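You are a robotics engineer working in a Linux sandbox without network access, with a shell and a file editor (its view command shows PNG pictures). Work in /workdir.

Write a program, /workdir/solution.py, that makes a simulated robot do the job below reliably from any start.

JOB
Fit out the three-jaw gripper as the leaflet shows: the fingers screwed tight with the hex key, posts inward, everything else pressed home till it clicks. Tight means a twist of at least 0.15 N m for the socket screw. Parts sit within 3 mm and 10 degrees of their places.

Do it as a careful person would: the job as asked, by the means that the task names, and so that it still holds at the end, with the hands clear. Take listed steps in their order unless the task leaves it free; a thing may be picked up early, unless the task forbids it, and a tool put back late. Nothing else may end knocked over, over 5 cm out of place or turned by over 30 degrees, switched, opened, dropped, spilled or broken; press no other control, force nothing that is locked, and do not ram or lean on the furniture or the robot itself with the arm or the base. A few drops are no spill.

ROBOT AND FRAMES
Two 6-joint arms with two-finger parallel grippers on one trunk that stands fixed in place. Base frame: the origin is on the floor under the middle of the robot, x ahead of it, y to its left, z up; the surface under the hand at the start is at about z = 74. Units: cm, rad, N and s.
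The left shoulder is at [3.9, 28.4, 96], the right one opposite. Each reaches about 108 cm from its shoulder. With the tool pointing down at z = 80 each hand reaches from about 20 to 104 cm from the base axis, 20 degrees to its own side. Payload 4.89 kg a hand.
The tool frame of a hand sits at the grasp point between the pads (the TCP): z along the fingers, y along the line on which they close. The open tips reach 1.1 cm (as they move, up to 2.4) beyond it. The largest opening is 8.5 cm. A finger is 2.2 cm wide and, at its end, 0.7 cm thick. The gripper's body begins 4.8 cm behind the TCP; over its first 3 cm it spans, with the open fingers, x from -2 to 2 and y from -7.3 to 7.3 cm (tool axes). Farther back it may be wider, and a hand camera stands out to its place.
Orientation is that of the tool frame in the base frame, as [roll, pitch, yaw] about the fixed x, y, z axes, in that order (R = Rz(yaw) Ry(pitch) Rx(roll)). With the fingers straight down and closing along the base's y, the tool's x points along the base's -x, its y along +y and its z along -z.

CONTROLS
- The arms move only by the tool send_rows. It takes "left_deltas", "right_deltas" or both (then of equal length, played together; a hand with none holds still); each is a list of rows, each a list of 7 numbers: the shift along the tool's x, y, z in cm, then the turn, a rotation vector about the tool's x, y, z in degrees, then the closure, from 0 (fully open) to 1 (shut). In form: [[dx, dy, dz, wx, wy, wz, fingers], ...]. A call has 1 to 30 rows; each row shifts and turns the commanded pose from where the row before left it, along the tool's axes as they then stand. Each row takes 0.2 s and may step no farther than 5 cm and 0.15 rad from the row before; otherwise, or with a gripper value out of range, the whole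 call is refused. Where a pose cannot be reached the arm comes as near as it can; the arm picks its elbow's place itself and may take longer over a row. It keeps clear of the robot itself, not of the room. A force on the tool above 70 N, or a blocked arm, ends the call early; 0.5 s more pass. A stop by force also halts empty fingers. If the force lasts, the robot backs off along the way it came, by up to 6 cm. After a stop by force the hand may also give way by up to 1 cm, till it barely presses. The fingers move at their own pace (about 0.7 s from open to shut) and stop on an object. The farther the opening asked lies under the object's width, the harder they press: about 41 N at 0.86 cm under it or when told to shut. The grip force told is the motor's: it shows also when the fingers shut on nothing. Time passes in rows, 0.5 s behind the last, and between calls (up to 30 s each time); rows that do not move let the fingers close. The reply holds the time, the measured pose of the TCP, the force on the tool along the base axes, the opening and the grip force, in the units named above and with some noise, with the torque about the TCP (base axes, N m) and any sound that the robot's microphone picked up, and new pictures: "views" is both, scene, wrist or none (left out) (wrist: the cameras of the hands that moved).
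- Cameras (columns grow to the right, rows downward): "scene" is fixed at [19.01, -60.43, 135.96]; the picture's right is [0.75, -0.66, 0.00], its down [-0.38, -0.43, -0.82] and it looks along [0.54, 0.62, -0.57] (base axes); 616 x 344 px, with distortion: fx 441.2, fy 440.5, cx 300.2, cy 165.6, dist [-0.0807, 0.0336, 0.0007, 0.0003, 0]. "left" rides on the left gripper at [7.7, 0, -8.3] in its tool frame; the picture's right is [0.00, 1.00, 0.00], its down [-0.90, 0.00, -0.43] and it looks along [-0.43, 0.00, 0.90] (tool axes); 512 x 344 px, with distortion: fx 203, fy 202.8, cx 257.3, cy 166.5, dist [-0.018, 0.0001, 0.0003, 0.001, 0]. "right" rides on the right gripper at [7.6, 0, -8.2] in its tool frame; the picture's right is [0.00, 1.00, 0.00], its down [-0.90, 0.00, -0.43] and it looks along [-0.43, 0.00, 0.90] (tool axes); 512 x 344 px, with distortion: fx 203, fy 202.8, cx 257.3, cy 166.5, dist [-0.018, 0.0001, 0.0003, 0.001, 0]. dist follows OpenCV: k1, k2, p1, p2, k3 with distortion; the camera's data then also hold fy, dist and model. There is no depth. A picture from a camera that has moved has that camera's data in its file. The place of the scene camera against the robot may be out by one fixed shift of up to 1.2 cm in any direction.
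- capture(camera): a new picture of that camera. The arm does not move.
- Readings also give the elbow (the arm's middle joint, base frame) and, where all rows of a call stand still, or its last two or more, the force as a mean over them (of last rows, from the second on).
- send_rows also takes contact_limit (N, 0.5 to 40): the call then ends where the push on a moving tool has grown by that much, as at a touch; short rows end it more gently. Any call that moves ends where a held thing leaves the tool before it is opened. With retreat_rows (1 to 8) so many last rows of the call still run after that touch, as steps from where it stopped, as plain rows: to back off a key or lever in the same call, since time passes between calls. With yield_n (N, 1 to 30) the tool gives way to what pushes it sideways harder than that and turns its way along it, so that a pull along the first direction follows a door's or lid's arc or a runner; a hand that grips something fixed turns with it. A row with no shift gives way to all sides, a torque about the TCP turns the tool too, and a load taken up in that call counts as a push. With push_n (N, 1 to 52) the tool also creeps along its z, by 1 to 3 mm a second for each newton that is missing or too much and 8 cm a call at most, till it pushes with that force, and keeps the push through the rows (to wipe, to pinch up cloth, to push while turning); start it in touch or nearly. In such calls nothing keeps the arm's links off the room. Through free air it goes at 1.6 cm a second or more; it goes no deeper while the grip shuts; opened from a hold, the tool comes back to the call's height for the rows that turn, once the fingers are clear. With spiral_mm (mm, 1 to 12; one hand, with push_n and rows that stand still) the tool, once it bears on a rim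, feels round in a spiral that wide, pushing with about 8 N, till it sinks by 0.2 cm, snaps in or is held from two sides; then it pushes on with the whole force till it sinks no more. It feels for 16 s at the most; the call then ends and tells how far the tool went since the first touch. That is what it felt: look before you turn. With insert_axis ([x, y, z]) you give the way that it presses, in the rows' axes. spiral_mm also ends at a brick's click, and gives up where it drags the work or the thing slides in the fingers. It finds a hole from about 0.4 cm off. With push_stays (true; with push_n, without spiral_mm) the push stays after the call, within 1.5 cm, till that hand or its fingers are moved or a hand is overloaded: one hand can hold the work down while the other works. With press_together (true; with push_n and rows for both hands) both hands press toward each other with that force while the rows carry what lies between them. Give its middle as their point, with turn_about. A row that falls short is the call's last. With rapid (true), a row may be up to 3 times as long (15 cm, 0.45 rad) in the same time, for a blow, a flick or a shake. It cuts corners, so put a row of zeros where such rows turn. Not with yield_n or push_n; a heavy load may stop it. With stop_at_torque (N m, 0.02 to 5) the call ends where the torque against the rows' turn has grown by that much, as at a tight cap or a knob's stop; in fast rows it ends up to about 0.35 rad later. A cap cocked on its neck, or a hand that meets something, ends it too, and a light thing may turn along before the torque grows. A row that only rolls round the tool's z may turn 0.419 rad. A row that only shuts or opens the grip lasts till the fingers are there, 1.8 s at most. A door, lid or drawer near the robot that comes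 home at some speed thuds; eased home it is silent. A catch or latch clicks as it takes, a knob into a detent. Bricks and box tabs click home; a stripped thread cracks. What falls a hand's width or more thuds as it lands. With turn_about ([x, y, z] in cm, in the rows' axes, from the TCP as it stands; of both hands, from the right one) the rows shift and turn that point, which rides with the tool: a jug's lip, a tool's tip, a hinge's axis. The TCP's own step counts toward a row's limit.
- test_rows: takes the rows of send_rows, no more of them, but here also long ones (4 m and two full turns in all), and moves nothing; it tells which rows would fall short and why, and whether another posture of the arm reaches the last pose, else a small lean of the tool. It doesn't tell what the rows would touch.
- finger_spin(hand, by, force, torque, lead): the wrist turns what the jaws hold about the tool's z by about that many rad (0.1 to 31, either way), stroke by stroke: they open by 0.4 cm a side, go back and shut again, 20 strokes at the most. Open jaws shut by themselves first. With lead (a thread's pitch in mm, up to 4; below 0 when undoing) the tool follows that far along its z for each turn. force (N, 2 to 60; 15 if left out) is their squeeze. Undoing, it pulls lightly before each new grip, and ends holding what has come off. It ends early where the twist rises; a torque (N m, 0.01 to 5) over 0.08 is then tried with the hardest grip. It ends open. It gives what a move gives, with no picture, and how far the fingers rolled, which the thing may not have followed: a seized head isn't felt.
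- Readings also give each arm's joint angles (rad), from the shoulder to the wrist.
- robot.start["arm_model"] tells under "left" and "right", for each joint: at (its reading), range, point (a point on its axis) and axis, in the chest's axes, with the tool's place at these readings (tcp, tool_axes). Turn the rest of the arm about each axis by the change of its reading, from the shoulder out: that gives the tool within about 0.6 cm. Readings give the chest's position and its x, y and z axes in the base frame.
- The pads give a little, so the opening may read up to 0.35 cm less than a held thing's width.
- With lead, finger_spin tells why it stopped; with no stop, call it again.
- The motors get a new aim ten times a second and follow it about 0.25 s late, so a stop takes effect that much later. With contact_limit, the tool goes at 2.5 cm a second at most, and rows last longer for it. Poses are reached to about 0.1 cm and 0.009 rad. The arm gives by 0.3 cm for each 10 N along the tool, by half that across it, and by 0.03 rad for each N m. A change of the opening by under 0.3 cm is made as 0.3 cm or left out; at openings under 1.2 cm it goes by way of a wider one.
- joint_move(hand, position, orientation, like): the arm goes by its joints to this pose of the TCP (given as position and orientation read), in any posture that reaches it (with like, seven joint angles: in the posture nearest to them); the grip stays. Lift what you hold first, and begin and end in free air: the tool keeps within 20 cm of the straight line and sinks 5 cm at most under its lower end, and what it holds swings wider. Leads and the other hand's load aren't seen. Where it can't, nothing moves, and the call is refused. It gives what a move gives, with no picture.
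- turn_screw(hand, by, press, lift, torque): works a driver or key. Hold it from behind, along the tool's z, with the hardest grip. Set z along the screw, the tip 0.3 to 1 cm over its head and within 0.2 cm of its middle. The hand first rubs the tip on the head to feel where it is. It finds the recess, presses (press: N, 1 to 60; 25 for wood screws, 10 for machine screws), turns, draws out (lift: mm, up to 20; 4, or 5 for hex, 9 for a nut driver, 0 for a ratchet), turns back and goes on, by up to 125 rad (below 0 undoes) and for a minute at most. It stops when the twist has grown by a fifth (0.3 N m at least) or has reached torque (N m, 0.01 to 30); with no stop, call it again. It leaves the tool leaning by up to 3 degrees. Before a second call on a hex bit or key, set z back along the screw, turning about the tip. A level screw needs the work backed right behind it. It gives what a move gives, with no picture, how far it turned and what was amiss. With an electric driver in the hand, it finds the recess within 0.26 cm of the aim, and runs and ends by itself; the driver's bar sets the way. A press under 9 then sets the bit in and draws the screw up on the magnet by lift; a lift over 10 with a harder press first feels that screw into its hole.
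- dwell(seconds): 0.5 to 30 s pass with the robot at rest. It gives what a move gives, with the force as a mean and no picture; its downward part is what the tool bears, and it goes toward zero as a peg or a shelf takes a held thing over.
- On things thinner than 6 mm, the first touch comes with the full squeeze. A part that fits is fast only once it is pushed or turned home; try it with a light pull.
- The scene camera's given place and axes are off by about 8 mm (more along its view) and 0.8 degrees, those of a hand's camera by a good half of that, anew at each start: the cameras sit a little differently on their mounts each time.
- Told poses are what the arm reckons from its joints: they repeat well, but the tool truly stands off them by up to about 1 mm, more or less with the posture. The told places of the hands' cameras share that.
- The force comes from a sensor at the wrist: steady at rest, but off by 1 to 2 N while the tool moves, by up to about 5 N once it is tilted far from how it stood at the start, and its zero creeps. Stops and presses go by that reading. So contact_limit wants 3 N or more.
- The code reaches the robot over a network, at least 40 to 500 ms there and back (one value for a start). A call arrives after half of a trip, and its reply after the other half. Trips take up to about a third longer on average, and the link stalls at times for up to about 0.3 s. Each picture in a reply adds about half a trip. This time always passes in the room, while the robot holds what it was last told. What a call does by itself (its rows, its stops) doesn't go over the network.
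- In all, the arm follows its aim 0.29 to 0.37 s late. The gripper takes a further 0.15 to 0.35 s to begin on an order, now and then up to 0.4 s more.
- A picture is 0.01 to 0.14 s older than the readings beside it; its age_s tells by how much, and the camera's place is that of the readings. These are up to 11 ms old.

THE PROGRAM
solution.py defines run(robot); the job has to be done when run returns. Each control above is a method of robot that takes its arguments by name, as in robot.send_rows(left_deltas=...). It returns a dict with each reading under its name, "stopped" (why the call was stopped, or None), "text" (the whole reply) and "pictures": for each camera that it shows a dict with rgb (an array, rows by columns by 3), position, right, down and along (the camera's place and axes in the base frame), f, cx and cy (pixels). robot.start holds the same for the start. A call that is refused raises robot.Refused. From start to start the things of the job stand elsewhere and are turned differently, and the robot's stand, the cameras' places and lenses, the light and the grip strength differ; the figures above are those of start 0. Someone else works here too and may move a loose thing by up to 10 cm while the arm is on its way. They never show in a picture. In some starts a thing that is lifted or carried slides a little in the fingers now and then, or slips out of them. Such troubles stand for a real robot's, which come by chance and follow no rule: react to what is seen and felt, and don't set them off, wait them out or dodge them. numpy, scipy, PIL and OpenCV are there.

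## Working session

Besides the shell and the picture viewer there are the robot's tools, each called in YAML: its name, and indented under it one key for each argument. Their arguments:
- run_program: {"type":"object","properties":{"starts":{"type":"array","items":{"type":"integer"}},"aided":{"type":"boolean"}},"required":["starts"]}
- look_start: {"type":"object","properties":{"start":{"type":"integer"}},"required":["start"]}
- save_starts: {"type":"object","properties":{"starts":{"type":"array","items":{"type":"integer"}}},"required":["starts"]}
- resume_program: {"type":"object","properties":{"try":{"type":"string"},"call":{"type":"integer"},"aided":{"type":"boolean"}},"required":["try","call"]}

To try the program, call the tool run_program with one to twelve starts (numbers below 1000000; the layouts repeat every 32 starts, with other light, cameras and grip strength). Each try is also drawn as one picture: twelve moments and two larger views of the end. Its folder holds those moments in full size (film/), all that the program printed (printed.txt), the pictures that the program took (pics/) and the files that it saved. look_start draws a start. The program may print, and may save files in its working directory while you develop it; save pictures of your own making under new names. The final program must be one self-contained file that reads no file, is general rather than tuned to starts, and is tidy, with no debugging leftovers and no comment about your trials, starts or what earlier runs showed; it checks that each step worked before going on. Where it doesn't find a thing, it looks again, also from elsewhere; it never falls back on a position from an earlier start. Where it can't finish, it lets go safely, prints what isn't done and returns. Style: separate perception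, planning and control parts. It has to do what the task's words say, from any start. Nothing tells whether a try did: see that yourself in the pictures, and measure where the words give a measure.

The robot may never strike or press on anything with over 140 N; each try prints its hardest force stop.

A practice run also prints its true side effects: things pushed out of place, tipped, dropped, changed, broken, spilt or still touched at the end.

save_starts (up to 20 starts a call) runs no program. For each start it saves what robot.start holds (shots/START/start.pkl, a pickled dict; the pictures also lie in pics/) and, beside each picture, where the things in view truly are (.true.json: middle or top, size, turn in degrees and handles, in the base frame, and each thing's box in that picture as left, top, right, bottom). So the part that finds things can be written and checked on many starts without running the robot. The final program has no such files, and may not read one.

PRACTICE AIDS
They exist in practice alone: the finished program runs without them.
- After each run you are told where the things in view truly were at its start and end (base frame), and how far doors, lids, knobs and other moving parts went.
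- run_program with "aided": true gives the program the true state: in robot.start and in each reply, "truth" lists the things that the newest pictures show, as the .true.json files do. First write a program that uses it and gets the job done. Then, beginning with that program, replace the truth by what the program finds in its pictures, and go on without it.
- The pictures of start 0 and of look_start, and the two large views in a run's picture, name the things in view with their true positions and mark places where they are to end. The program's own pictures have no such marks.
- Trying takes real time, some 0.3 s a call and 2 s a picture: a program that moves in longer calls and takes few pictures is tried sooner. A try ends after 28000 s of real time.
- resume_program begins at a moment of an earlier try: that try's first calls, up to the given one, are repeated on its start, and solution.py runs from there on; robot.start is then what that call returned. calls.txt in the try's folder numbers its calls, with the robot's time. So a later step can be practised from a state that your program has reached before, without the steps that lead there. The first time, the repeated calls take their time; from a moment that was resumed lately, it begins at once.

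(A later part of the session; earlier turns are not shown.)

run_program:
  starts: [44,47,29,38,52,27,8,39,36,42,21,16]
  aided: true

```text
start 44: the program ran to its end; ended at 268 s after 73 calls; force stops 0; side effects: none; picture: runs/028_start44/film.png
truly, at the start (base frame, cm): gripper finger middle [49.7, -18.4, 76.3], turned 162.0 degrees; gripper finger middle [43.4, -1.4, 76.3], turned -55.0 degrees; gripper finger middle [45.9, -26.3, 76.3], turned 133.0 degrees; brass pusher middle [47.6, -7.5, 75.2], turned 165.0 degrees; blue air coupling middle [52.0, 9.3, 74.8], turned -14.0 degrees; red air coupling middle [61.0, 7.2, 74.8], turned -157.0 degrees; dowel pin middle [71.6, 20.3, 74.5], turned -177.0 degrees; dowel pin middle [67.4, -16.7, 74.5], turned -170.0 degrees; dowel pin middle [73.0, 3.0, 74.5], turned 80.0 degrees; socket screw middle [60.7, 35.8, 74.5], turned 108.0 degrees; socket screw middle [72.8, -8.2, 74.5], turned 124.0 degrees; socket screw middle [69.2, -6.0, 75.3], turned 100.0 degrees; orange finger pad middle [52.9, -30.0, 74.9], turned 80.0 degrees; orange finger pad middle [67.6, 8.6, 74.9], turned 3.0 degrees; orange finger pad middle [52.7, -36.2, 74.9], turned 0.0 degrees; tee-handle hex key middle [65.2, -38.9, 79.5], turned -32.0 degrees
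truly, at the end (base frame, cm): gripper finger middle [49.7, -18.4, 76.3], turned 162.0 degrees; gripper finger middle [57.0, -3.7, 82.3], turned 169.0 degrees; gripper finger middle [45.9, -26.3, 76.3], turned 133.0 degrees; brass pusher middle [47.6, -7.5, 75.2], turned 165.0 degrees; blue air coupling middle [52.0, 9.3, 74.8], turned -14.0 degrees; red air coupling middle [61.0, 7.2, 74.8], turned -157.0 degrees; dowel pin middle [71.9, 20.9, 74.5], turned 92.0 degrees; dowel pin middle [67.4, -16.7, 74.5], turned -170.0 degrees; dowel pin middle [75.5, -17.4, 74.5], turned 74.0 degrees; socket screw middle [60.7, 35.8, 74.5], turned 108.0 degrees; socket screw middle [65.0, 0.4, 80.5], turned -28.0 degrees; socket screw middle [67.2, -8.3, 75.3], turned -31.0 degrees; orange finger pad middle [52.9, -30.0, 74.9], turned 80.0 degrees; orange finger pad middle [67.6, 8.6, 74.9], turned 3.0 degrees; orange finger pad middle [52.7, -36.2, 74.9], turned 0.0 degrees; screw holder middle [64.0, 18.5, 74.8], turned -90.0 degrees

start 47: the program ran to its end; ended at 245 s after 77 calls; force stops 0; side effects: none; picture: runs/028_start47/film.png
truly, at the start (base frame, cm): gripper finger middle [49.5, -14.1, 76.3], turned -26.0 degrees; gripper finger middle [42.5, -16.5, 76.3], turned 54.0 degrees; gripper finger middle [49.6, -27.6, 76.3], turned 3.0 degrees; brass pusher middle [32.8, 4.7, 75.2], turned -97.0 degrees; blue air coupling middle [46.3, 37.0, 74.8], turned 49.0 degrees; red air coupling middle [36.7, 33.5, 74.8], turned 156.0 degrees; dowel pin middle [31.1, 31.7, 74.5], turned -70.0 degrees; dowel pin middle [63.3, -2.5, 74.5], turned -79.0 degrees; dowel pin middle [58.6, 38.4, 74.5], turned 0.0 degrees; socket screw middle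 [43.1, 15.0, 74.5], turned 145.0 degrees; socket screw middle [54.9, 9.4, 75.3], turned -34.0 degrees; socket screw middle [63.0, 12.5, 74.5], turned 90.0 degrees; orange finger pad middle [59.7, -10.1, 74.9], turned 115.0 degrees; orange finger pad middle [46.8, 14.7, 74.9], turned -7.0 degrees; orange finger pad middle [49.3, -20.5, 74.9], turned -131.0 degrees; tee-handle hex key middle [58.9, -30.0, 79.5], turned -25.0 degrees
truly, at the end (base frame, cm): gripper finger middle [49.5, -14.1, 76.3], turned -26.0 degrees; gripper finger middle [48.5, 1.6, 83.0], turned 102.0 degrees; gripper finger middle [49.6, -27.6, 76.3], turned 3.0 degrees; brass pusher middle [32.8, 4.7, 75.2], turned -97.0 degrees; blue air coupling middle [46.3, 37.0, 74.8], turned 49.0 degrees; red air coupling middle [36.7, 33.5, 74.8], turned 156.0 degrees; dowel pin middle [31.1, 31.7, 74.5], turned -70.0 degrees; dowel pin middle [64.2, -1.3, 74.5], turned 19.0 degrees; dowel pin middle [53.8, -1.0, 80.5], turned 164.0 degrees; socket screw middle [43.1, 15.0, 74.5], turned 145.0 degrees; socket screw middle [57.3, 7.9, 75.3], turned 14.0 degrees; socket screw middle [53.2, 6.1, 80.5], turned -175.0 degrees; orange finger pad middle [59.7, -10.1, 74.9], turned 115.0 degrees; orange finger pad middle [46.8, 14.7, 74.9], turned -7.0 degrees; orange finger pad middle [49.3, -20.5, 74.9], turned -131.0 degrees; screw holder middle [54.0, 23.5, 74.8], turned -90.0 degrees

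start 29: the program ran to its end; ended at 261 s after 79 calls; force stops 0; side effects: none; picture: runs/028_start29/film.png
truly, at the start (base frame, cm): gripper finger middle [48.8, -32.4, 76.3], turned 50.0 degrees; gripper finger middle [34.4, -30.3, 76.3], turned -166.0 degrees; gripper finger middle [50.5, -9.5, 76.3], turned -11.0 degrees; brass pusher middle [25.7, -5.5, 75.2], turned -138.0 degrees; blue air coupling middle [55.7, 13.6, 74.8], turned -72.0 degrees; red air coupling middle [41.6, 30.3, 74.8], turned -63.0 degrees; dowel pin middle [40.8, 17.4, 74.5], turned -166.0 degrees; dowel pin middle [40.8, -9.9, 74.5], turned -58.0 degrees; dowel pin middle [29.3, 14.9, 74.5], turned 165.0 degrees; socket screw middle [49.8, 9.5, 75.3], turned 159.0 degrees; socket screw middle [26.7, 7.7, 74.5], turned -153.0 degrees; socket screw middle [42.4, 37.4, 74.5], turned 42.0 degrees; orange finger pad middle [34.7, 12.1, 74.9], turned -31.0 degrees; orange finger pad middle [34.5, -10.7, 74.9], turned -28.0 degrees; orange finger pad middle [32.3, -4.7, 74.9], turned 82.0 degrees; tee-handle hex key middle [40.7, -22.1, 79.5], turned -9.0 degrees
truly, at the end (base frame, cm): gripper finger middle [48.8, -32.4, 76.3], turned 50.0 degrees; gripper finger middle [34.4, -30.3, 76.3], turned -166.0 degrees; gripper finger middle [43.4, 2.3, 83.0], turned 104.0 degrees; brass pusher middle [25.7, -5.5, 75.2], turned -138.0 degrees; blue air coupling middle [55.7, 13.6, 74.8], turned -72.0 degrees; red air coupling middle [40.7, 33.3, 74.8], turned 31.0 degrees; dowel pin middle [40.7, 16.3, 74.5], turned -77.0 degrees; dowel pin middle [50.0, -1.1, 80.5], turned -47.0 degrees; dowel pin middle [29.3, 14.9, 74.5], turned 165.0 degrees; socket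 screw middle [52.3, 11.3, 74.5], turned -54.0 degrees; socket screw middle [53.6, 7.3, 75.3], turned 90.0 degrees; socket screw middle [42.4, 37.4, 74.5], turned 42.0 degrees; orange finger pad middle [34.7, 12.1, 74.9], turned -31.0 degrees; orange finger pad middle [34.5, -10.7, 74.9], turned -28.0 degrees; orange finger pad middle [32.3, -4.7, 74.9], turned 82.0 degrees; screw holder middle [49.0, 23.5, 74.8], turned -90.0 degrees

start 38: the program ran to its end; ended at 258 s after 81 calls; force stops 0; side effects: none; picture: runs/028_start38/film.png
truly, at the start (base frame, cm): gripper finger middle [41.5, -11.4, 76.3], turned -158.0 degrees; gripper finger middle [34.5, -0.5, 76.3], turned 87.0 degrees; gripper finger middle [58.6, -25.0, 76.3], turned 103.0 degrees; brass pusher middle [67.8, 36.0, 75.2], turned 33.0 degrees; blue air coupling middle [48.8, -13.3, 74.8], turned 171.0 degrees; red air coupling middle [64.5, 6.3, 74.8], turned 109.0 degrees; dowel pin middle [49.3, 37.5, 74.5], turned 165.0 degrees; dowel pin middle [38.7, 10.0, 74.5], turned -134.0 degrees; dowel pin middle [56.4, -12.5, 74.5], turned 168.0 degrees; socket screw middle [34.6, 18.1, 74.5], turned -166.0 degrees; socket screw middle [52.4, 9.9, 75.3], turned 177.0 degrees; socket screw middle [44.1, -4.5, 75.3], turned 141.0 degrees; orange finger pad middle [43.0, -25.2, 74.9], turned 179.0 degrees; orange finger pad middle [47.1, -24.7, 74.9], turned 65.0 degrees; orange finger pad middle [62.5, -13.1, 74.9], turned -35.0 degrees; screw holder middle [54.0, 23.5, 74.8], turned -90.0 degrees
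truly, at the end (base frame, cm): gripper finger middle [41.5, -11.4, 76.3], turned -158.0 degrees; gripper finger middle [34.5, -0.5, 76.3], turned 87.0 degrees; gripper finger middle [59.8, 11.2, 75.3], turned -150.0 degrees; brass pusher middle [67.8, 36.0, 75.2], turned 33.0 degrees; blue air coupling middle [48.8, -13.3, 74.8], turned 171.0 degrees; red air coupling middle [64.6, 6.3, 74.8], turned 20.0 degrees; dowel pin middle [48.3, 1.6, 80.5], turned -59.0 degrees; dowel pin middle [40.1, 12.3, 74.5], turned 129.0 degrees; dowel pin middle [56.4, -12.5, 74.5], turned 168.0 degrees; socket screw middle [54.6, -0.9, 80.5], turned 78.0 degrees; socket screw middle [48.8, 10.9, 74.5], turned 93.0 degrees; socket screw middle [46.2, -6.3, 75.0], turned -140.0 degrees; orange finger pad middle [43.0, -25.2, 74.9], turned 179.0 degrees; orange finger pad middle [47.1, -24.7, 74.9], turned 65.0 degrees; orange finger pad middle [62.5, -13.1, 74.9], turned -35.0 degrees; screw holder middle [54.0, 23.5, 74.8], turned -90.0 degrees

start 52: the program ran to its end; ended at 274 s after 85 calls; force stops 0; side effects: none; picture: runs/028_start52/film.png
truly, at the start (base frame, cm): gripper finger middle [37.1, -1.4, 76.3], turned -101.0 degrees; gripper finger middle [54.0, -25.7, 76.3], turned 171.0 degrees; gripper finger middle [60.8, -10.8, 76.3], turned 103.0 degrees; brass pusher middle [45.5, -13.1, 75.2], turned 14.0 degrees; blue air coupling middle [45.5, 17.9, 74.8], turned -170.0 degrees; red air coupling middle [58.4, 34.1, 74.8], turned 95.0 degrees; dowel pin middle [53.8, -6.6, 75.0], turned -127.0 degrees; dowel pin middle [52.4, 34.4, 74.5], turned -118.0 degrees; dowel pin middle [32.1, 15.8, 74.5], turned 51.0 degrees; socket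 screw middle [37.2, 30.3, 74.5], turned -96.0 degrees; socket screw middle [35.7, 11.0, 74.5], turned 64.0 degrees; socket screw middle [61.9, -0.4, 74.5], turned -1.0 degrees; orange finger pad middle [46.4, -20.3, 74.9], turned 58.0 degrees; orange finger pad middle [40.8, -11.9, 74.9], turned 148.0 degrees; orange finger pad middle [35.6, -12.1, 74.9], turned 163.0 degrees; screw holder middle [54.0, 23.5, 74.8], turned -90.0 degrees
truly, at the end (base frame, cm): gripper finger middle [37.1, -1.4, 76.3], turned -101.0 degrees; gripper finger middle [54.0, -25.7, 76.3], turned 171.0 degrees; gripper finger middle [54.6, -1.7, 82.3], turned 21.0 degrees; brass pusher middle [45.5, -13.1, 75.2], turned 14.0 degrees; blue air coupling middle [45.5, 17.9, 74.8], turned -170.0 degrees; red air coupling middle [58.4, 34.1, 74.8], turned 95.0 degrees; dowel pin middle [53.3, -6.8, 75.0], turned -152.0 degrees; dowel pin middle [54.9, 4.6, 80.5], turned -166.0 degrees; dowel pin middle [32.1, 15.8, 74.5], turned 51.0 degrees; socket screw middle [37.0, 32.3, 74.5], turned -70.0 degrees; socket screw middle [49.4, 1.7, 80.5], turned -82.0 degrees; socket screw middle [63.0, 2.1, 74.5], turned 5.0 degrees; orange finger pad middle [46.4, -20.3, 74.9], turned 58.0 degrees; orange finger pad middle [40.8, -11.9, 74.9], turned 148.0 degrees; gripper leaflet middle [76.6, 1.6, 87.3], turned -94.0 degrees; screw holder middle [54.0, 23.5, 74.8], turned -90.0 degrees

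start 27: the program ran to its end; ended at 278 s after 80 calls; force stops 0; side effects: none; picture: runs/028_start27/film.png
truly, at the start (base frame, cm): gripper finger middle [52.9, -21.1, 76.3], turned 13.0 degrees; gripper finger middle [62.2, -13.8, 76.3], turned -107.0 degrees; gripper finger middle [42.5, -18.5, 76.3], turned 80.0 degrees; brass pusher middle [31.7, -0.9, 75.2], turned 178.0 degrees; blue air coupling middle [30.7, 5.6, 74.8], turned -108.0 degrees; red air coupling middle [48.0, 31.2, 74.8], turned -58.0 degrees; dowel pin middle [57.3, 9.1, 74.5], turned 3.0 degrees; dowel pin middle [57.3, -11.6, 75.0], turned -66.0 degrees; dowel pin middle [37.8, 3.1, 74.5], turned -94.0 degrees; socket screw middle [64.0, 30.5, 74.5], turned 178.0 degrees; socket screw middle [32.1, 22.0, 74.5], turned 157.0 degrees; socket screw middle [60.0, 26.1, 74.5], turned 128.0 degrees; orange finger pad middle [44.8, 8.6, 74.9], turned 117.0 degrees; orange finger pad middle [62.8, -2.4, 74.9], turned 166.0 degrees; orange finger pad middle [61.6, 3.0, 74.9], turned -6.0 degrees; screw holder middle [54.0, 18.5, 74.8], turned -90.0 degrees
truly, at the end (base frame, cm): gripper finger middle [52.9, -21.1, 76.3], turned 13.0 degrees; gripper finger middle [55.0, 0.8, 82.3], turned 173.0 degrees; gripper finger middle [42.5, -18.5, 76.3], turned 80.0 degrees; brass pusher middle [31.7, -0.9, 75.2], turned 178.0 degrees; blue air coupling middle [30.7, 5.6, 74.8], turned -108.0 degrees; red air coupling middle [48.0, 31.2, 74.8], turned -58.0 degrees; dowel pin middle [48.9, -1.8, 80.5], turned 53.0 degrees; dowel pin middle [57.1, -12.6, 74.5], turned -16.0 degrees; dowel pin middle [37.8, 3.1, 74.5], turned -94.0 degrees; socket screw middle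 [64.0, 30.5, 74.5], turned 178.0 degrees; socket screw middle [54.4, -6.3, 80.5], turned -104.0 degrees; socket screw middle [59.5, 29.3, 74.5], turned 146.0 degrees; orange finger pad middle [44.8, 8.6, 74.9], turned 117.0 degrees; orange finger pad middle [62.8, -2.4, 74.9], turned 166.0 degrees; orange finger pad middle [61.6, 3.0, 74.9], turned -6.0 degrees; gripper leaflet middle [76.6, -2.6, 87.3], turned -86.0 degrees

start 8: the program ran to its end; ended at 272 s after 79 calls; force stops 0; side effects: none; picture: runs/028_start8/film.png
truly, at the start (base frame, cm): gripper finger middle [53.6, -16.6, 76.3], turned -138.0 degrees; gripper finger middle [40.5, -35.4, 76.3], turned 15.0 degrees; gripper finger middle [44.5, -17.6, 76.3], turned 14.0 degrees; brass pusher middle [37.3, 27.4, 75.2], turned 175.0 degrees; blue air coupling middle [56.3, 32.4, 74.8], turned -98.0 degrees; red air coupling middle [42.3, -8.5, 74.8], turned -178.0 degrees; dowel pin middle [72.6, 25.6, 74.5], turned -150.0 degrees; dowel pin middle [61.7, -12.0, 74.9], turned -100.0 degrees; dowel pin middle [45.3, 4.1, 74.5], turned 176.0 degrees; socket screw middle [36.4, 7.2, 74.5], turned -138.0 degrees; socket screw middle [43.4, 15.0, 74.5], turned 51.0 degrees; socket screw middle [41.4, 3.9, 74.5], turned 108.0 degrees; orange finger pad middle [47.9, -24.7, 74.9], turned -142.0 degrees; orange finger pad middle [38.0, -4.9, 74.9], turned -101.0 degrees; orange finger pad middle [70.0, -28.2, 74.9], turned -47.0 degrees; tee-handle hex key middle [55.6, -25.1, 79.5], turned -2.0 degrees
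truly, at the end (base frame, cm): gripper finger middle [53.6, -16.6, 76.3], turned -138.0 degrees; gripper finger middle [40.5, -35.4, 76.3], turned 15.0 degrees; gripper finger middle [44.5, -17.6, 76.3], turned 14.0 degrees; brass pusher middle [37.3, 27.4, 75.2], turned 175.0 degrees; blue air coupling middle [53.2, -2.7, 80.8], turned -143.0 degrees; red air coupling middle [42.3, -8.5, 74.8], turned -178.0 degrees; dowel pin middle [58.9, -6.7, 80.5], turned -17.0 degrees; dowel pin middle [63.0, -14.0, 74.5], turned 126.0 degrees; dowel pin middle [45.3, 6.2, 74.5], turned 177.0 degrees; socket screw middle [58.9, 0.9, 80.5], turned 94.0 degrees; socket screw middle [49.7, 8.8, 74.5], turned 70.0 degrees; socket screw middle [41.4, 3.9, 74.5], turned 108.0 degrees; orange finger pad middle [47.9, -24.7, 74.9], turned -142.0 degrees; orange finger pad middle [38.0, -4.9, 74.9], turned -101.0 degrees; orange finger pad middle [70.0, -28.2, 74.9], turned -47.0 degrees; gripper leaflet middle [76.3, -2.1, 87.3], turned -86.0 degrees

start 39: the program ran to its end; ended at 185 s after 55 calls; force stops 0; side effects: none; picture: runs/028_start39/film.png
truly, at the start (base frame, cm): gripper finger middle [27.3, 1.3, 76.3], turned -83.0 degrees; gripper finger middle [45.3, -15.1, 76.3], turned -65.0 degrees; gripper finger middle [50.6, -23.1, 76.3], turned -170.0 degrees; brass pusher middle [28.6, 25.3, 75.2], turned -44.0 degrees; blue air coupling middle [55.5, 35.9, 74.8], turned 146.0 degrees; red air coupling middle [33.1, 32.3, 74.8], turned -66.0 degrees; dowel pin middle [45.2, 10.5, 75.1], turned 109.0 degrees; dowel pin middle [49.2, -10.1, 74.5], turned -7.0 degrees; dowel pin middle [48.3, 34.1, 74.5], turned 45.0 degrees; socket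 screw middle [30.8, -4.2, 74.5], turned -150.0 degrees; socket screw middle [62.0, 29.1, 74.5], turned -36.0 degrees; socket screw middle [59.7, -14.0, 74.5], turned -14.0 degrees; orange finger pad middle [41.6, -25.5, 74.9], turned -129.0 degrees; orange finger pad middle [33.2, -9.1, 74.9], turned 38.0 degrees; orange finger pad middle [28.3, -12.3, 74.9], turned -132.0 degrees; screw holder middle [49.0, 23.5, 74.8], turned -90.0 degrees
truly, at the end (base frame, cm): gripper finger middle [27.3, 1.3, 76.3], turned -83.0 degrees; brass pusher middle [28.6, 25.3, 75.2], turned -44.0 degrees; blue air coupling middle [55.5, 35.9, 74.8], turned 146.0 degrees; red air coupling middle [34.5, 34.6, 74.8], turned 26.0 degrees; dowel pin middle [45.8, 11.6, 74.5], turned 176.0 degrees; dowel pin middle [47.8, 34.6, 74.5], turned 135.0 degrees; socket screw middle [30.8, -4.2, 74.5], turned -150.0 degrees; socket screw middle [62.0, 29.1, 74.5], turned -36.0 degrees; socket screw middle [59.7, -14.0, 74.5], turned -14.0 degrees; orange finger pad middle [33.2, -9.1, 74.9], turned 38.0 degrees; orange finger pad middle [28.3, -12.3, 74.9], turned -132.0 degrees; coupling holder middle [38.0, 25.8, 74.6], turned -90.0 degrees; screw holder middle [49.0, 23.5, 74.8], turned -90.0 degrees; stores carton middle [78.9, 32.8, 77.9], turned -87.0 degrees; stores carton middle [79.2, 49.0, 78.9], turned -88.0 degrees; gripper leaflet middle [73.7, 3.2, 87.3], turned -86.0 degrees

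start 36: the program ran to its end; ended at 243 s after 79 calls; force stops 0; side effects: none; picture: runs/028_start36/film.png
truly, at the start (base frame, cm): gripper finger middle [57.8, -36.9, 76.3], turned -81.0 degrees; gripper finger middle [34.9, -18.4, 76.3], turned 176.0 degrees; gripper finger middle [34.7, -6.3, 76.3], turned -109.0 degrees; brass pusher middle [46.3, -15.3, 75.2], turned 106.0 degrees; blue air coupling middle [45.6, 34.2, 74.8], turned 76.0 degrees; red air coupling middle [38.1, 3.2, 74.8], turned -50.0 degrees; dowel pin middle [31.8, 29.3, 74.5], turned -73.0 degrees; dowel pin middle [46.5, 9.9, 74.5], turned 133.0 degrees; dowel pin middle [59.6, 3.4, 75.3], turned -90.0 degrees; socket screw middle [58.1, 33.0, 74.5], turned 89.0 degrees; socket screw middle [48.2, 28.6, 74.5], turned -9.0 degrees; socket screw middle [64.4, 24.0, 74.5], turned -107.0 degrees; orange finger pad middle [66.4, -31.1, 74.9], turned 175.0 degrees; orange finger pad middle [39.3, -4.0, 74.9], turned -123.0 degrees; orange finger pad middle [48.6, -32.4, 74.9], turned 152.0 degrees; tee-handle hex key middle [38.5, -28.9, 79.5], turned -28.0 degrees
truly, at the end (base frame, cm): gripper finger middle [34.9, -18.4, 76.3], turned 176.0 degrees; gripper finger middle [54.4, -6.5, 83.0], turned -168.0 degrees; brass pusher middle [46.3, -15.3, 75.2], turned 106.0 degrees; blue air coupling middle [45.6, 34.2, 74.8], turned 76.0 degrees; red air coupling middle [38.1, 3.2, 74.8], turned -50.0 degrees; dowel pin middle [49.0, -3.7, 80.5], turned -131.0 degrees; dowel pin middle [44.2, 10.5, 74.5], turned -148.0 degrees; dowel pin middle [64.6, 3.2, 74.5], turned 177.0 degrees; socket screw middle [58.1, 33.0, 74.5], turned 89.0 degrees; socket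 screw middle [51.1, 30.0, 74.5], turned 66.0 degrees; socket screw middle [54.2, -0.1, 80.5], turned -154.0 degrees; orange finger pad middle [39.3, -4.0, 74.9], turned -123.0 degrees; orange finger pad middle [48.6, -32.4, 74.9], turned 152.0 degrees; gripper leaflet middle [74.4, -3.5, 87.3], turned -99.0 degrees; screw holder middle [54.0, 18.5, 74.8], turned -90.0 degrees; coupling holder middle [43.0, 20.8, 74.6], turned -90.0 degrees

start 42: the program ran to its end; ended at 262 s after 81 calls; force stops 0; side effects: none; picture: runs/028_start42/film.png
truly, at the start (base frame, cm): gripper finger middle [55.4, -21.2, 76.3], turned 151.0 degrees; gripper finger middle [67.0, -28.4, 76.3], turned 73.0 degrees; gripper finger middle [35.5, -18.8, 76.3], turned 123.0 degrees; brass pusher middle [32.0, 34.8, 75.2], turned -125.0 degrees; blue air coupling middle [37.6, 7.5, 74.8], turned 177.0 degrees; red air coupling middle [46.4, 39.3, 74.8], turned 99.0 degrees; dowel pin middle [37.1, 34.9, 74.5], turned -82.0 degrees; dowel pin middle [68.3, 31.8, 74.5], turned 68.0 degrees; dowel pin middle [34.6, 1.1, 74.5], turned -26.0 degrees; socket screw middle [56.0, 10.7, 74.9], turned 38.0 degrees; socket screw middle [31.0, 11.4, 74.5], turned -151.0 degrees; socket screw middle [51.6, 14.1, 74.5], turned -72.0 degrees; orange finger pad middle [41.9, -12.7, 74.9], turned 7.0 degrees; orange finger pad middle [34.6, -11.9, 74.9], turned -53.0 degrees; orange finger pad middle [67.2, -36.8, 74.9], turned 176.0 degrees; tee-handle hex key middle [49.4, -30.5, 79.5], turned -4.0 degrees
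truly, at the end (base frame, cm): gripper finger middle [55.4, -21.2, 76.3], turned 151.0 degrees; gripper finger middle [45.3, 2.6, 80.1], turned 35.0 degrees; gripper finger middle [35.5, -18.8, 76.3], turned 123.0 degrees; brass pusher middle [32.0, 34.8, 75.2], turned -125.0 degrees; blue air coupling middle [37.6, 7.5, 74.8], turned 177.0 degrees; red air coupling middle [46.4, 39.3, 74.8], turned 99.0 degrees; dowel pin middle [38.2, 36.9, 74.5], turned 18.0 degrees; dowel pin middle [53.8, 4.8, 80.5], turned -148.0 degrees; dowel pin middle [34.6, 1.1, 74.5], turned -26.0 degrees; socket screw middle [54.8, 11.9, 74.5], turned 122.0 degrees; socket screw middle [54.2, -0.1, 80.5], turned 77.0 degrees; socket screw middle [49.1, 14.3, 74.5], turned -90.0 degrees; orange finger pad middle [41.9, -12.7, 74.9], turned 7.0 degrees; orange finger pad middle [34.6, -11.9, 74.9], turned -53.0 degrees; orange finger pad middle [67.2, -36.8, 74.9], turned 176.0 degrees; screw holder middle [54.0, 23.5, 74.8], turned -90.0 degrees

start 21: the program ran to its end; ended at 246 s after 76 calls; force stops 0; side effects: none; picture: runs/028_start21/film.png
truly, at the start (base frame, cm): gripper finger middle [32.1, -18.0, 76.3], turned -75.0 degrees; gripper finger middle [51.9, -13.8, 76.3], turned 85.0 degrees; gripper finger middle [35.9, -3.9, 76.3], turned -82.0 degrees; brass pusher middle [41.8, -12.7, 75.2], turned -16.0 degrees; blue air coupling middle [31.1, -1.2, 74.8], turned 48.0 degrees; red air coupling middle [55.2, 36.2, 74.8], turned -86.0 degrees; dowel pin middle [48.0, 11.7, 74.5], turned 89.0 degrees; dowel pin middle [47.9, -8.6, 74.5], turned -113.0 degrees; dowel pin middle [59.7, 13.8, 74.5], turned -55.0 degrees; socket screw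 middle [36.2, 11.7, 74.5], turned -158.0 degrees; socket screw middle [50.7, 40.8, 74.5], turned -39.0 degrees; socket screw middle [53.8, -6.2, 75.0], turned -126.0 degrees; orange finger pad middle [60.9, -22.1, 74.9], turned 10.0 degrees; orange finger pad middle [59.7, -10.9, 74.9], turned 127.0 degrees; orange finger pad middle [35.7, -12.4, 74.9], turned 109.0 degrees; tee-handle hex key middle [50.4, -34.8, 79.5], turned 18.0 degrees
truly, at the end (base frame, cm): gripper finger middle [32.1, -18.0, 76.3], turned -75.0 degrees; gripper finger middle [51.9, -13.8, 76.3], turned 85.0 degrees; gripper finger middle [35.9, -3.9, 76.3], turned -82.0 degrees; brass pusher middle [41.8, -12.7, 75.2], turned -16.0 degrees; blue air coupling middle [51.7, 15.4, 74.8], turned -130.0 degrees; red air coupling middle [55.2, 36.2, 74.8], turned -86.0 degrees; dowel pin middle [48.3, 12.0, 74.5], turned 2.0 degrees; dowel pin middle [47.9, -8.6, 74.5], turned -113.0 degrees; dowel pin middle [54.5, -1.1, 80.5], turned -8.0 degrees; socket screw middle [48.5, 4.6, 80.5], turned -106.0 degrees; socket screw middle [50.7, 40.8, 74.5], turned -39.0 degrees; socket screw middle [52.7, -6.2, 75.0], turned -142.0 degrees; orange finger pad middle [60.9, -22.1, 74.9], turned 10.0 degrees; orange finger pad middle [59.7, -10.9, 74.9], turned 127.0 degrees; orange finger pad middle [35.7, -12.4, 74.9], turned 109.0 degrees; gripper leaflet middle [74.0, 2.5, 87.3], turned -90.0 degrees

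start 16: the program ran to its end; ended at 251 s after 78 calls; force stops 0; side effects: none; picture: runs/028_start16/film.png
truly, at the start (base frame, cm): gripper finger middle [32.1, -27.0, 76.3], turned 100.0 degrees; gripper finger middle [47.4, -14.7, 76.3], turned -87.0 degrees; gripper finger middle [54.2, -17.2, 76.3], turned -39.0 degrees; brass pusher middle [44.1, 17.9, 75.2], turned 142.0 degrees; blue air coupling middle [30.2, 2.3, 74.8], turned -85.0 degrees; red air coupling middle [46.6, 27.8, 74.8], turned 61.0 degrees; dowel pin middle [36.6, 27.9, 74.5], turned 51.0 degrees; dowel pin middle [37.0, 20.8, 74.5], turned 138.0 degrees; dowel pin middle [34.1, 15.0, 74.5], turned -13.0 degrees; socket screw middle [59.8, 37.1, 74.5], turned 142.0 degrees; socket screw middle [53.8, -11.3, 74.5], turned 6.0 degrees; socket screw middle [60.2, -0.5, 75.0], turned -37.0 degrees; orange finger pad middle [36.7, -5.3, 74.9], turned -61.0 degrees; orange finger pad middle [41.4, -12.6, 74.9], turned 137.0 degrees; orange finger pad middle [38.1, -26.1, 74.9], turned -120.0 degrees; tee-handle hex key middle [51.0, -30.9, 79.5], turned 26.0 degrees
truly, at the end (base frame, cm): gripper finger middle [30.3, -22.6, 74.9], turned 89.0 degrees; gripper finger middle [47.4, -14.7, 76.3], turned -87.0 degrees; gripper finger middle [54.2, -17.2, 76.3], turned -39.0 degrees; brass pusher middle [44.1, 17.9, 75.2], turned 142.0 degrees; blue air coupling middle [30.2, 2.3, 74.8], turned -85.0 degrees; red air coupling middle [47.4, 30.6, 74.8], turned 147.0 degrees; dowel pin middle [36.6, 27.9, 74.5], turned 51.0 degrees; dowel pin middle [34.4, 22.2, 74.5], turned -129.0 degrees; dowel pin middle [53.5, 5.4, 80.5], turned 132.0 degrees; socket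 screw middle [59.8, 37.1, 74.5], turned 142.0 degrees; socket screw middle [54.3, -10.6, 74.5], turned 131.0 degrees; socket screw middle [60.8, 0.5, 74.9], turned 23.0 degrees; orange finger pad middle [36.7, -5.3, 74.9], turned -61.0 degrees; orange finger pad middle [41.4, -12.6, 74.9], turned 137.0 degrees; orange finger pad middle [38.1, -26.1, 74.9], turned -120.0 degrees; gripper leaflet middle [77.5, 2.2, 87.3], turned -85.0 degrees
```

```bash
cd /workdir; grep -E "NUDGE|DROP|TOP|PRINT|Traceback" runs/028_start*/log.txt | cut -c1-220 | head -100; wc -l src/*.py
```

```text
runs/028_start16/log.txt:NUDGE screw from [ 7.7 -2.4  0.9] head 32 course 60 lean 12 to [ 8.3 -1.5  0.9] moved 1.1 dir 58 102
runs/028_start16/log.txt:NUDGE red coupling from [-5.9 25.9  0.9] head -119 course 75 lean 0 to [-5.1 28.6  0.8] moved 2.9 dir 74 90
runs/028_start16/log.txt:NUDGE pin from [-15.5  18.9   0.5] head 140 course 150 lean 0 to [-18.1  20.2   0.5] moved 3.0 dir 152 90
runs/028_start16/log.txt:DROP pin [1.5 2.7 6. ]
runs/028_start16/log.txt:PRINT a move was stopped (stopped in row 5 (right hand): the held thing left the tool; the commanded pose is now the measured one)
runs/028_start16/log.txt:DROP screw [ 1.6 -3.1  6. ]
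runs/028_start16/log.txt:TOP [('dowel pin', [1.0, 3.4, 6.5], 90), ('gripper leaflet', [25.0, 0.2, 13.3], 0)]
runs/028_start21/log.txt:NUDGE screw from [ 1.4 -8.2  1.1] head -128 course -150 lean 0 to [ 0.2 -8.2  1. ] moved 1.2 dir -176 108
runs/028_start21/log.txt:NUDGE none pin [ 7.3 11.9  0.5]
runs/028_start21/log.txt:NUDGE pin from [-4.5  9.7  0.8] head 89 course 30 lean 0 to [-4.2 10.   0.5] moved 0.5 dir 34 90
runs/028_start21/log.txt:DROP blue coupling [1.9 2.7 6. ]
runs/028_start21/log.txt:DROP screw [-4.1 -0.2  6. ]
runs/028_start21/log.txt:DROP pin [ 1.8 -3.   6. ]
runs/028_start21/log.txt:TOP [('dowel pin', [2.0, -3.1, 6.5], 90), ('socket screw', [-4.0, 2.6, 6.5], 81), ('gripper leaflet', [21.5, 0.4, 13.3], 0)]
runs/028_start27/log.txt:NUDGE screw from [ 7.5 29.1  0.5] head -113 course 90 lean 0 to [ 7.  32.3  0.5] moved 3.2 dir 99 81
runs/028_start27/log.txt:NUDGE none pin [ 4.8 12.1  0.7]
runs/028_start27/log.txt:NUDGE pin from [ 5.  -8.5  1. ] head -115 course -135 lean 0 to [ 4.6 -9.6  0.5] moved 1.3 dir -111 90
runs/028_start27/log.txt:DROP finger [2.2 3.5 6. ]
runs/028_start27/log.txt:DROP pin [-3.8  0.8  6. ]
runs/028_start27/log.txt:DROP screw [ 1.1 -3.   6. ]
runs/028_start27/log.txt:TOP [('gripper finger', [2.5, 3.8, 8.3], 0), ('dowel pin', [-3.6, 1.2, 6.5], 90), ('socket screw', [1.9, -3.3, 6.5], 81), ('gripper leaflet', [24.1, 0.4, 13.3], 0)]
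runs/028_start29/log.txt:NUDGE screw from [2.6 7.1 1.4] head 154 course 0 lean 12 to [4.8 9.3 0.5] moved 3.3 dir 44 81
runs/028_start29/log.txt:NUDGE pin from [-6.7 15.5  0.5] head 14 course -105 lean 0 to [-6.8 14.3  0.5] moved 1.2 dir -92 90
runs/028_start29/log.txt:NUDGE red coupling from [-5.9 28.4  0.9] head 120 course 105 lean 0 to [-6.7 31.3  0.8] moved 3.0 dir 105 90
runs/028_start29/log.txt:DROP screw [2.1 3.2 6. ]
runs/028_start29/log.txt:DROP finger [-3.4  0.1  6. ]
runs/028_start29/log.txt:DROP pin [ 2.3 -2.8  6. ]
runs/028_start29/log.txt:TOP [('gripper finger', [-4.1, 0.3, 9.0], 18), ('dowel pin', [2.5, -3.1, 6.5], 90)]
runs/028_start36/log.txt:NUDGE pin from [7.2 6.3 1.3] head 102 course -45 lean 0 to [12.1  6.2  0.5] moved 5.0 dir -2 90
runs/028_start36/log.txt:NUDGE pin from [-6.  13.   0.5] head 132 course 165 lean 0 to [-8.3 13.5  0.5] moved 2.4 dir 167 90
runs/028_start36/log.txt:NUDGE screw from [-4.3 31.6  0.6] head 170 course 15 lean 0 to [-1.4 33.   0.5] moved 3.2 dir 26 81
runs/028_start36/log.txt:DROP screw [1.8 3.5 6. ]
runs/028_start36/log.txt:DROP pin [-3.3 -0.8  6. ]
runs/028_start36/log.txt:DROP finger [ 1.3 -3.2  6. ]
runs/028_start36/log.txt:TOP [('gripper finger', [1.9, -3.5, 9.0], 19), ('dowel pin', [-3.5, -0.7, 6.5], 90), ('socket screw', [1.7, 2.9, 6.5], 81), ('gripper leaflet', [21.9, -0.5, 13.3], 0)]
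runs/028_start38/log.txt:NUDGE screw from [-0.1  7.8  1.4] head -2 course 165 lean 0 to [-3.7  8.9  0.5] moved 3.9 dir 164 81
runs/028_start38/log.txt:NUDGE screw from [-8.4 -6.4  1.3] head -37 course -30 lean 0 to [-6.3 -8.3  1. ] moved 2.9 dir -41 109
runs/028_start38/log.txt:NUDGE pin from [-13.8   8.    0.7] head 48 course 60 lean 0 to [-12.4  10.3   0.5] moved 2.7 dir 57 90
runs/028_start38/log.txt:DROP finger [2.1 2.4 6. ]
runs/028_start38/log.txt:DROP pin [-4.1 -0.1  6. ]
runs/028_start38/log.txt:DROP screw [ 2.3 -3.4  6. ]
runs/028_start38/log.txt:TOP [('dowel pin', [-4.2, -0.4, 6.5], 90), ('socket screw', [2.1, -2.9, 6.5], 81)]
runs/028_start39/log.txt:NUDGE pin from [-2.2  8.6  1.1] head 75 course 45 lean 24 to [-1.6  9.6  0.5] moved 1.3 dir 61 90
runs/028_start39/log.txt:NUDGE pin from [ 0.9 32.1  0.5] head 46 course 135 lean 0 to [ 0.4 32.6  0.5] moved 0.7 dir 134 90
runs/028_start39/log.txt:NUDGE red coupling from [-14.2  30.3   0.9] head 115 course 60 lean 0 to [-12.9  32.6   0.8] moved 2.7 dir 61 90
runs/028_start39/log.txt:PRINT an arm does not get where it should
runs/028_start39/log.txt:PRINT the screw is not where it was seen
runs/028_start39/log.txt:PRINT an arm does not get where it should
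runs/028_start39/log.txt:Traceback (most recent call last):
runs/028_start42/log.txt:NUDGE screw from [-0.9 12.1  0.6] head 168 course 180 lean 0 to [-3.4 12.3  0.5] moved 2.5 dir 174 81
runs/028_start42/log.txt:NUDGE screw from [3.4 8.6 0.9] head 40 course 135 lean 0 to [2.3 9.9 0.5] moved 1.7 dir 131 81
runs/028_start42/log.txt:NUDGE pin from [-15.3  32.9   0.5] head 99 course 60 lean 0 to [-14.3  34.9   0.5] moved 2.2 dir 63 90
runs/028_start42/log.txt:DROP pin [2.2 3.3 6. ]
runs/028_start42/log.txt:DROP finger [-3.   0.3  6. ]
runs/028_start42/log.txt:DROP screw [ 1.6 -3.4  6. ]
runs/028_start42/log.txt:TOP [('gripper finger', [-7.2, 0.6, 6.1], 106), ('dowel pin', [1.3, 2.8, 6.5], 90), ('socket screw', [1.7, -2.1, 6.5], 81)]
runs/028_start44/log.txt:NUDGE screw from [ 6.7 -3.1  1.3] head -85 course 45 lean 12 to [10.3 -5.2  0.5] moved 4.3 dir -30 81
runs/028_start44/log.txt:NUDGE pin from [ 9.2 23.4  0.5] head 2 course 60 lean 0 to [ 9.4 23.9  0.5] moved 0.5 dir 70 90
runs/028_start44/log.txt:NUDGE none screw [10.3 -5.2  0.6]
runs/028_start44/log.txt:DROP screw [2.1 3.  6. ]
runs/028_start44/log.txt:DROP finger [-3.2  0.2  6. ]
runs/028_start44/log.txt:DROP pin [ 1.2 -3.   6. ]
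runs/028_start44/log.txt:TOP [('gripper finger', [-5.5, -0.7, 8.3], 0), ('socket screw', [2.5, 3.4, 6.5], 81)]
runs/028_start47/log.txt:NUDGE screw from [2.4 7.4 1.4] head 147 course -15 lean 0 to [4.8 5.9 1.3] moved 2.8 dir -31 81
runs/028_start47/log.txt:NUDGE pin from [10.8 -4.5  0.5] head 99 course 60 lean 0 to [11.7 -3.3  0.5] moved 1.4 dir 52 90
runs/028_start47/log.txt:NUDGE none pad [-5.7 12.8  0.9]
runs/028_start47/log.txt:DROP screw [1.6 3.7 6. ]
runs/028_start47/log.txt:DROP finger [-3.4 -0.6  6. ]
runs/028_start47/log.txt:DROP pin [ 1.4 -3.1  6. ]
runs/028_start47/log.txt:TOP [('gripper finger', [-4.0, -0.4, 9.0], 21), ('dowel pin', [1.3, -3.0, 6.5], 90), ('socket screw', [0.7, 4.1, 6.5], 81)]
runs/028_start52/log.txt:NUDGE pin from [ 1.3 -8.6  1. ] head -72 course -135 lean 12 to [ 0.8 -8.8  1. ] moved 0.6 dir -151 65
runs/028_start52/log.txt:NUDGE screw from [ 9.4 -2.4  0.6] head -88 course 60 lean 0 to [10.5  0.1  0.5] moved 2.7 dir 65 81
runs/028_start52/log.txt:NUDGE screw from [-15.3  28.2   0.6] head 144 course 90 lean 0 to [-15.4  30.3   0.5] moved 2.1 dir 95 81
runs/028_start52/log.txt:DROP pin [2.3 2.3 6. ]
runs/028_start52/log.txt:DROP screw [-3.8  0.1  6. ]
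runs/028_start52/log.txt:DROP finger [ 1.7 -3.3  6. ]
runs/028_start52/log.txt:TOP [('gripper finger', [2.1, -3.7, 8.3], 0), ('dowel pin', [2.4, 2.6, 6.5], 90), ('socket screw', [-3.1, -0.3, 6.5], 81), ('gripper leaflet', [24.1, -0.5, 13.3], 0)]
runs/028_start8/log.txt:NUDGE screw from [-14.1  17.9   0.6] head -128 course 105 lean 0 to [-7.8 11.8  0.5] moved 8.8 dir -44 81
runs/028_start8/log.txt:NUDGE pin from [-12.3   7.1   0.7] head 86 course 90 lean 0 to [-12.2   9.2   0.5] moved 2.1 dir 88 90
runs/028_start8/log.txt:NUDGE pin from [ 4.2 -9.1  0.7] head 38 course -135 lean 0 to [  5.5 -11.    0.5] moved 2.3 dir -56 90
runs/028_start8/log.txt:DROP screw [1.7 3.7 6. ]
runs/028_start8/log.txt:DROP blue coupling [-3.5 -0.3  6. ]
runs/028_start8/log.txt:DROP pin [ 2.2 -2.6  6. ]
runs/028_start8/log.txt:TOP [('blue air coupling', [-4.3, 0.3, 6.8], 90), ('dowel pin', [1.4, -3.7, 6.5], 90), ('socket screw', [1.4, 3.9, 6.5], 81), ('gripper leaflet', [18.8, 0.9, 13.3], 0)]
   288 src/a_base.py
   647 src/b_see.py
   456 src/c_plan.py
   123 src/d_control.py
   596 src/e_job.py
  2110 total
```

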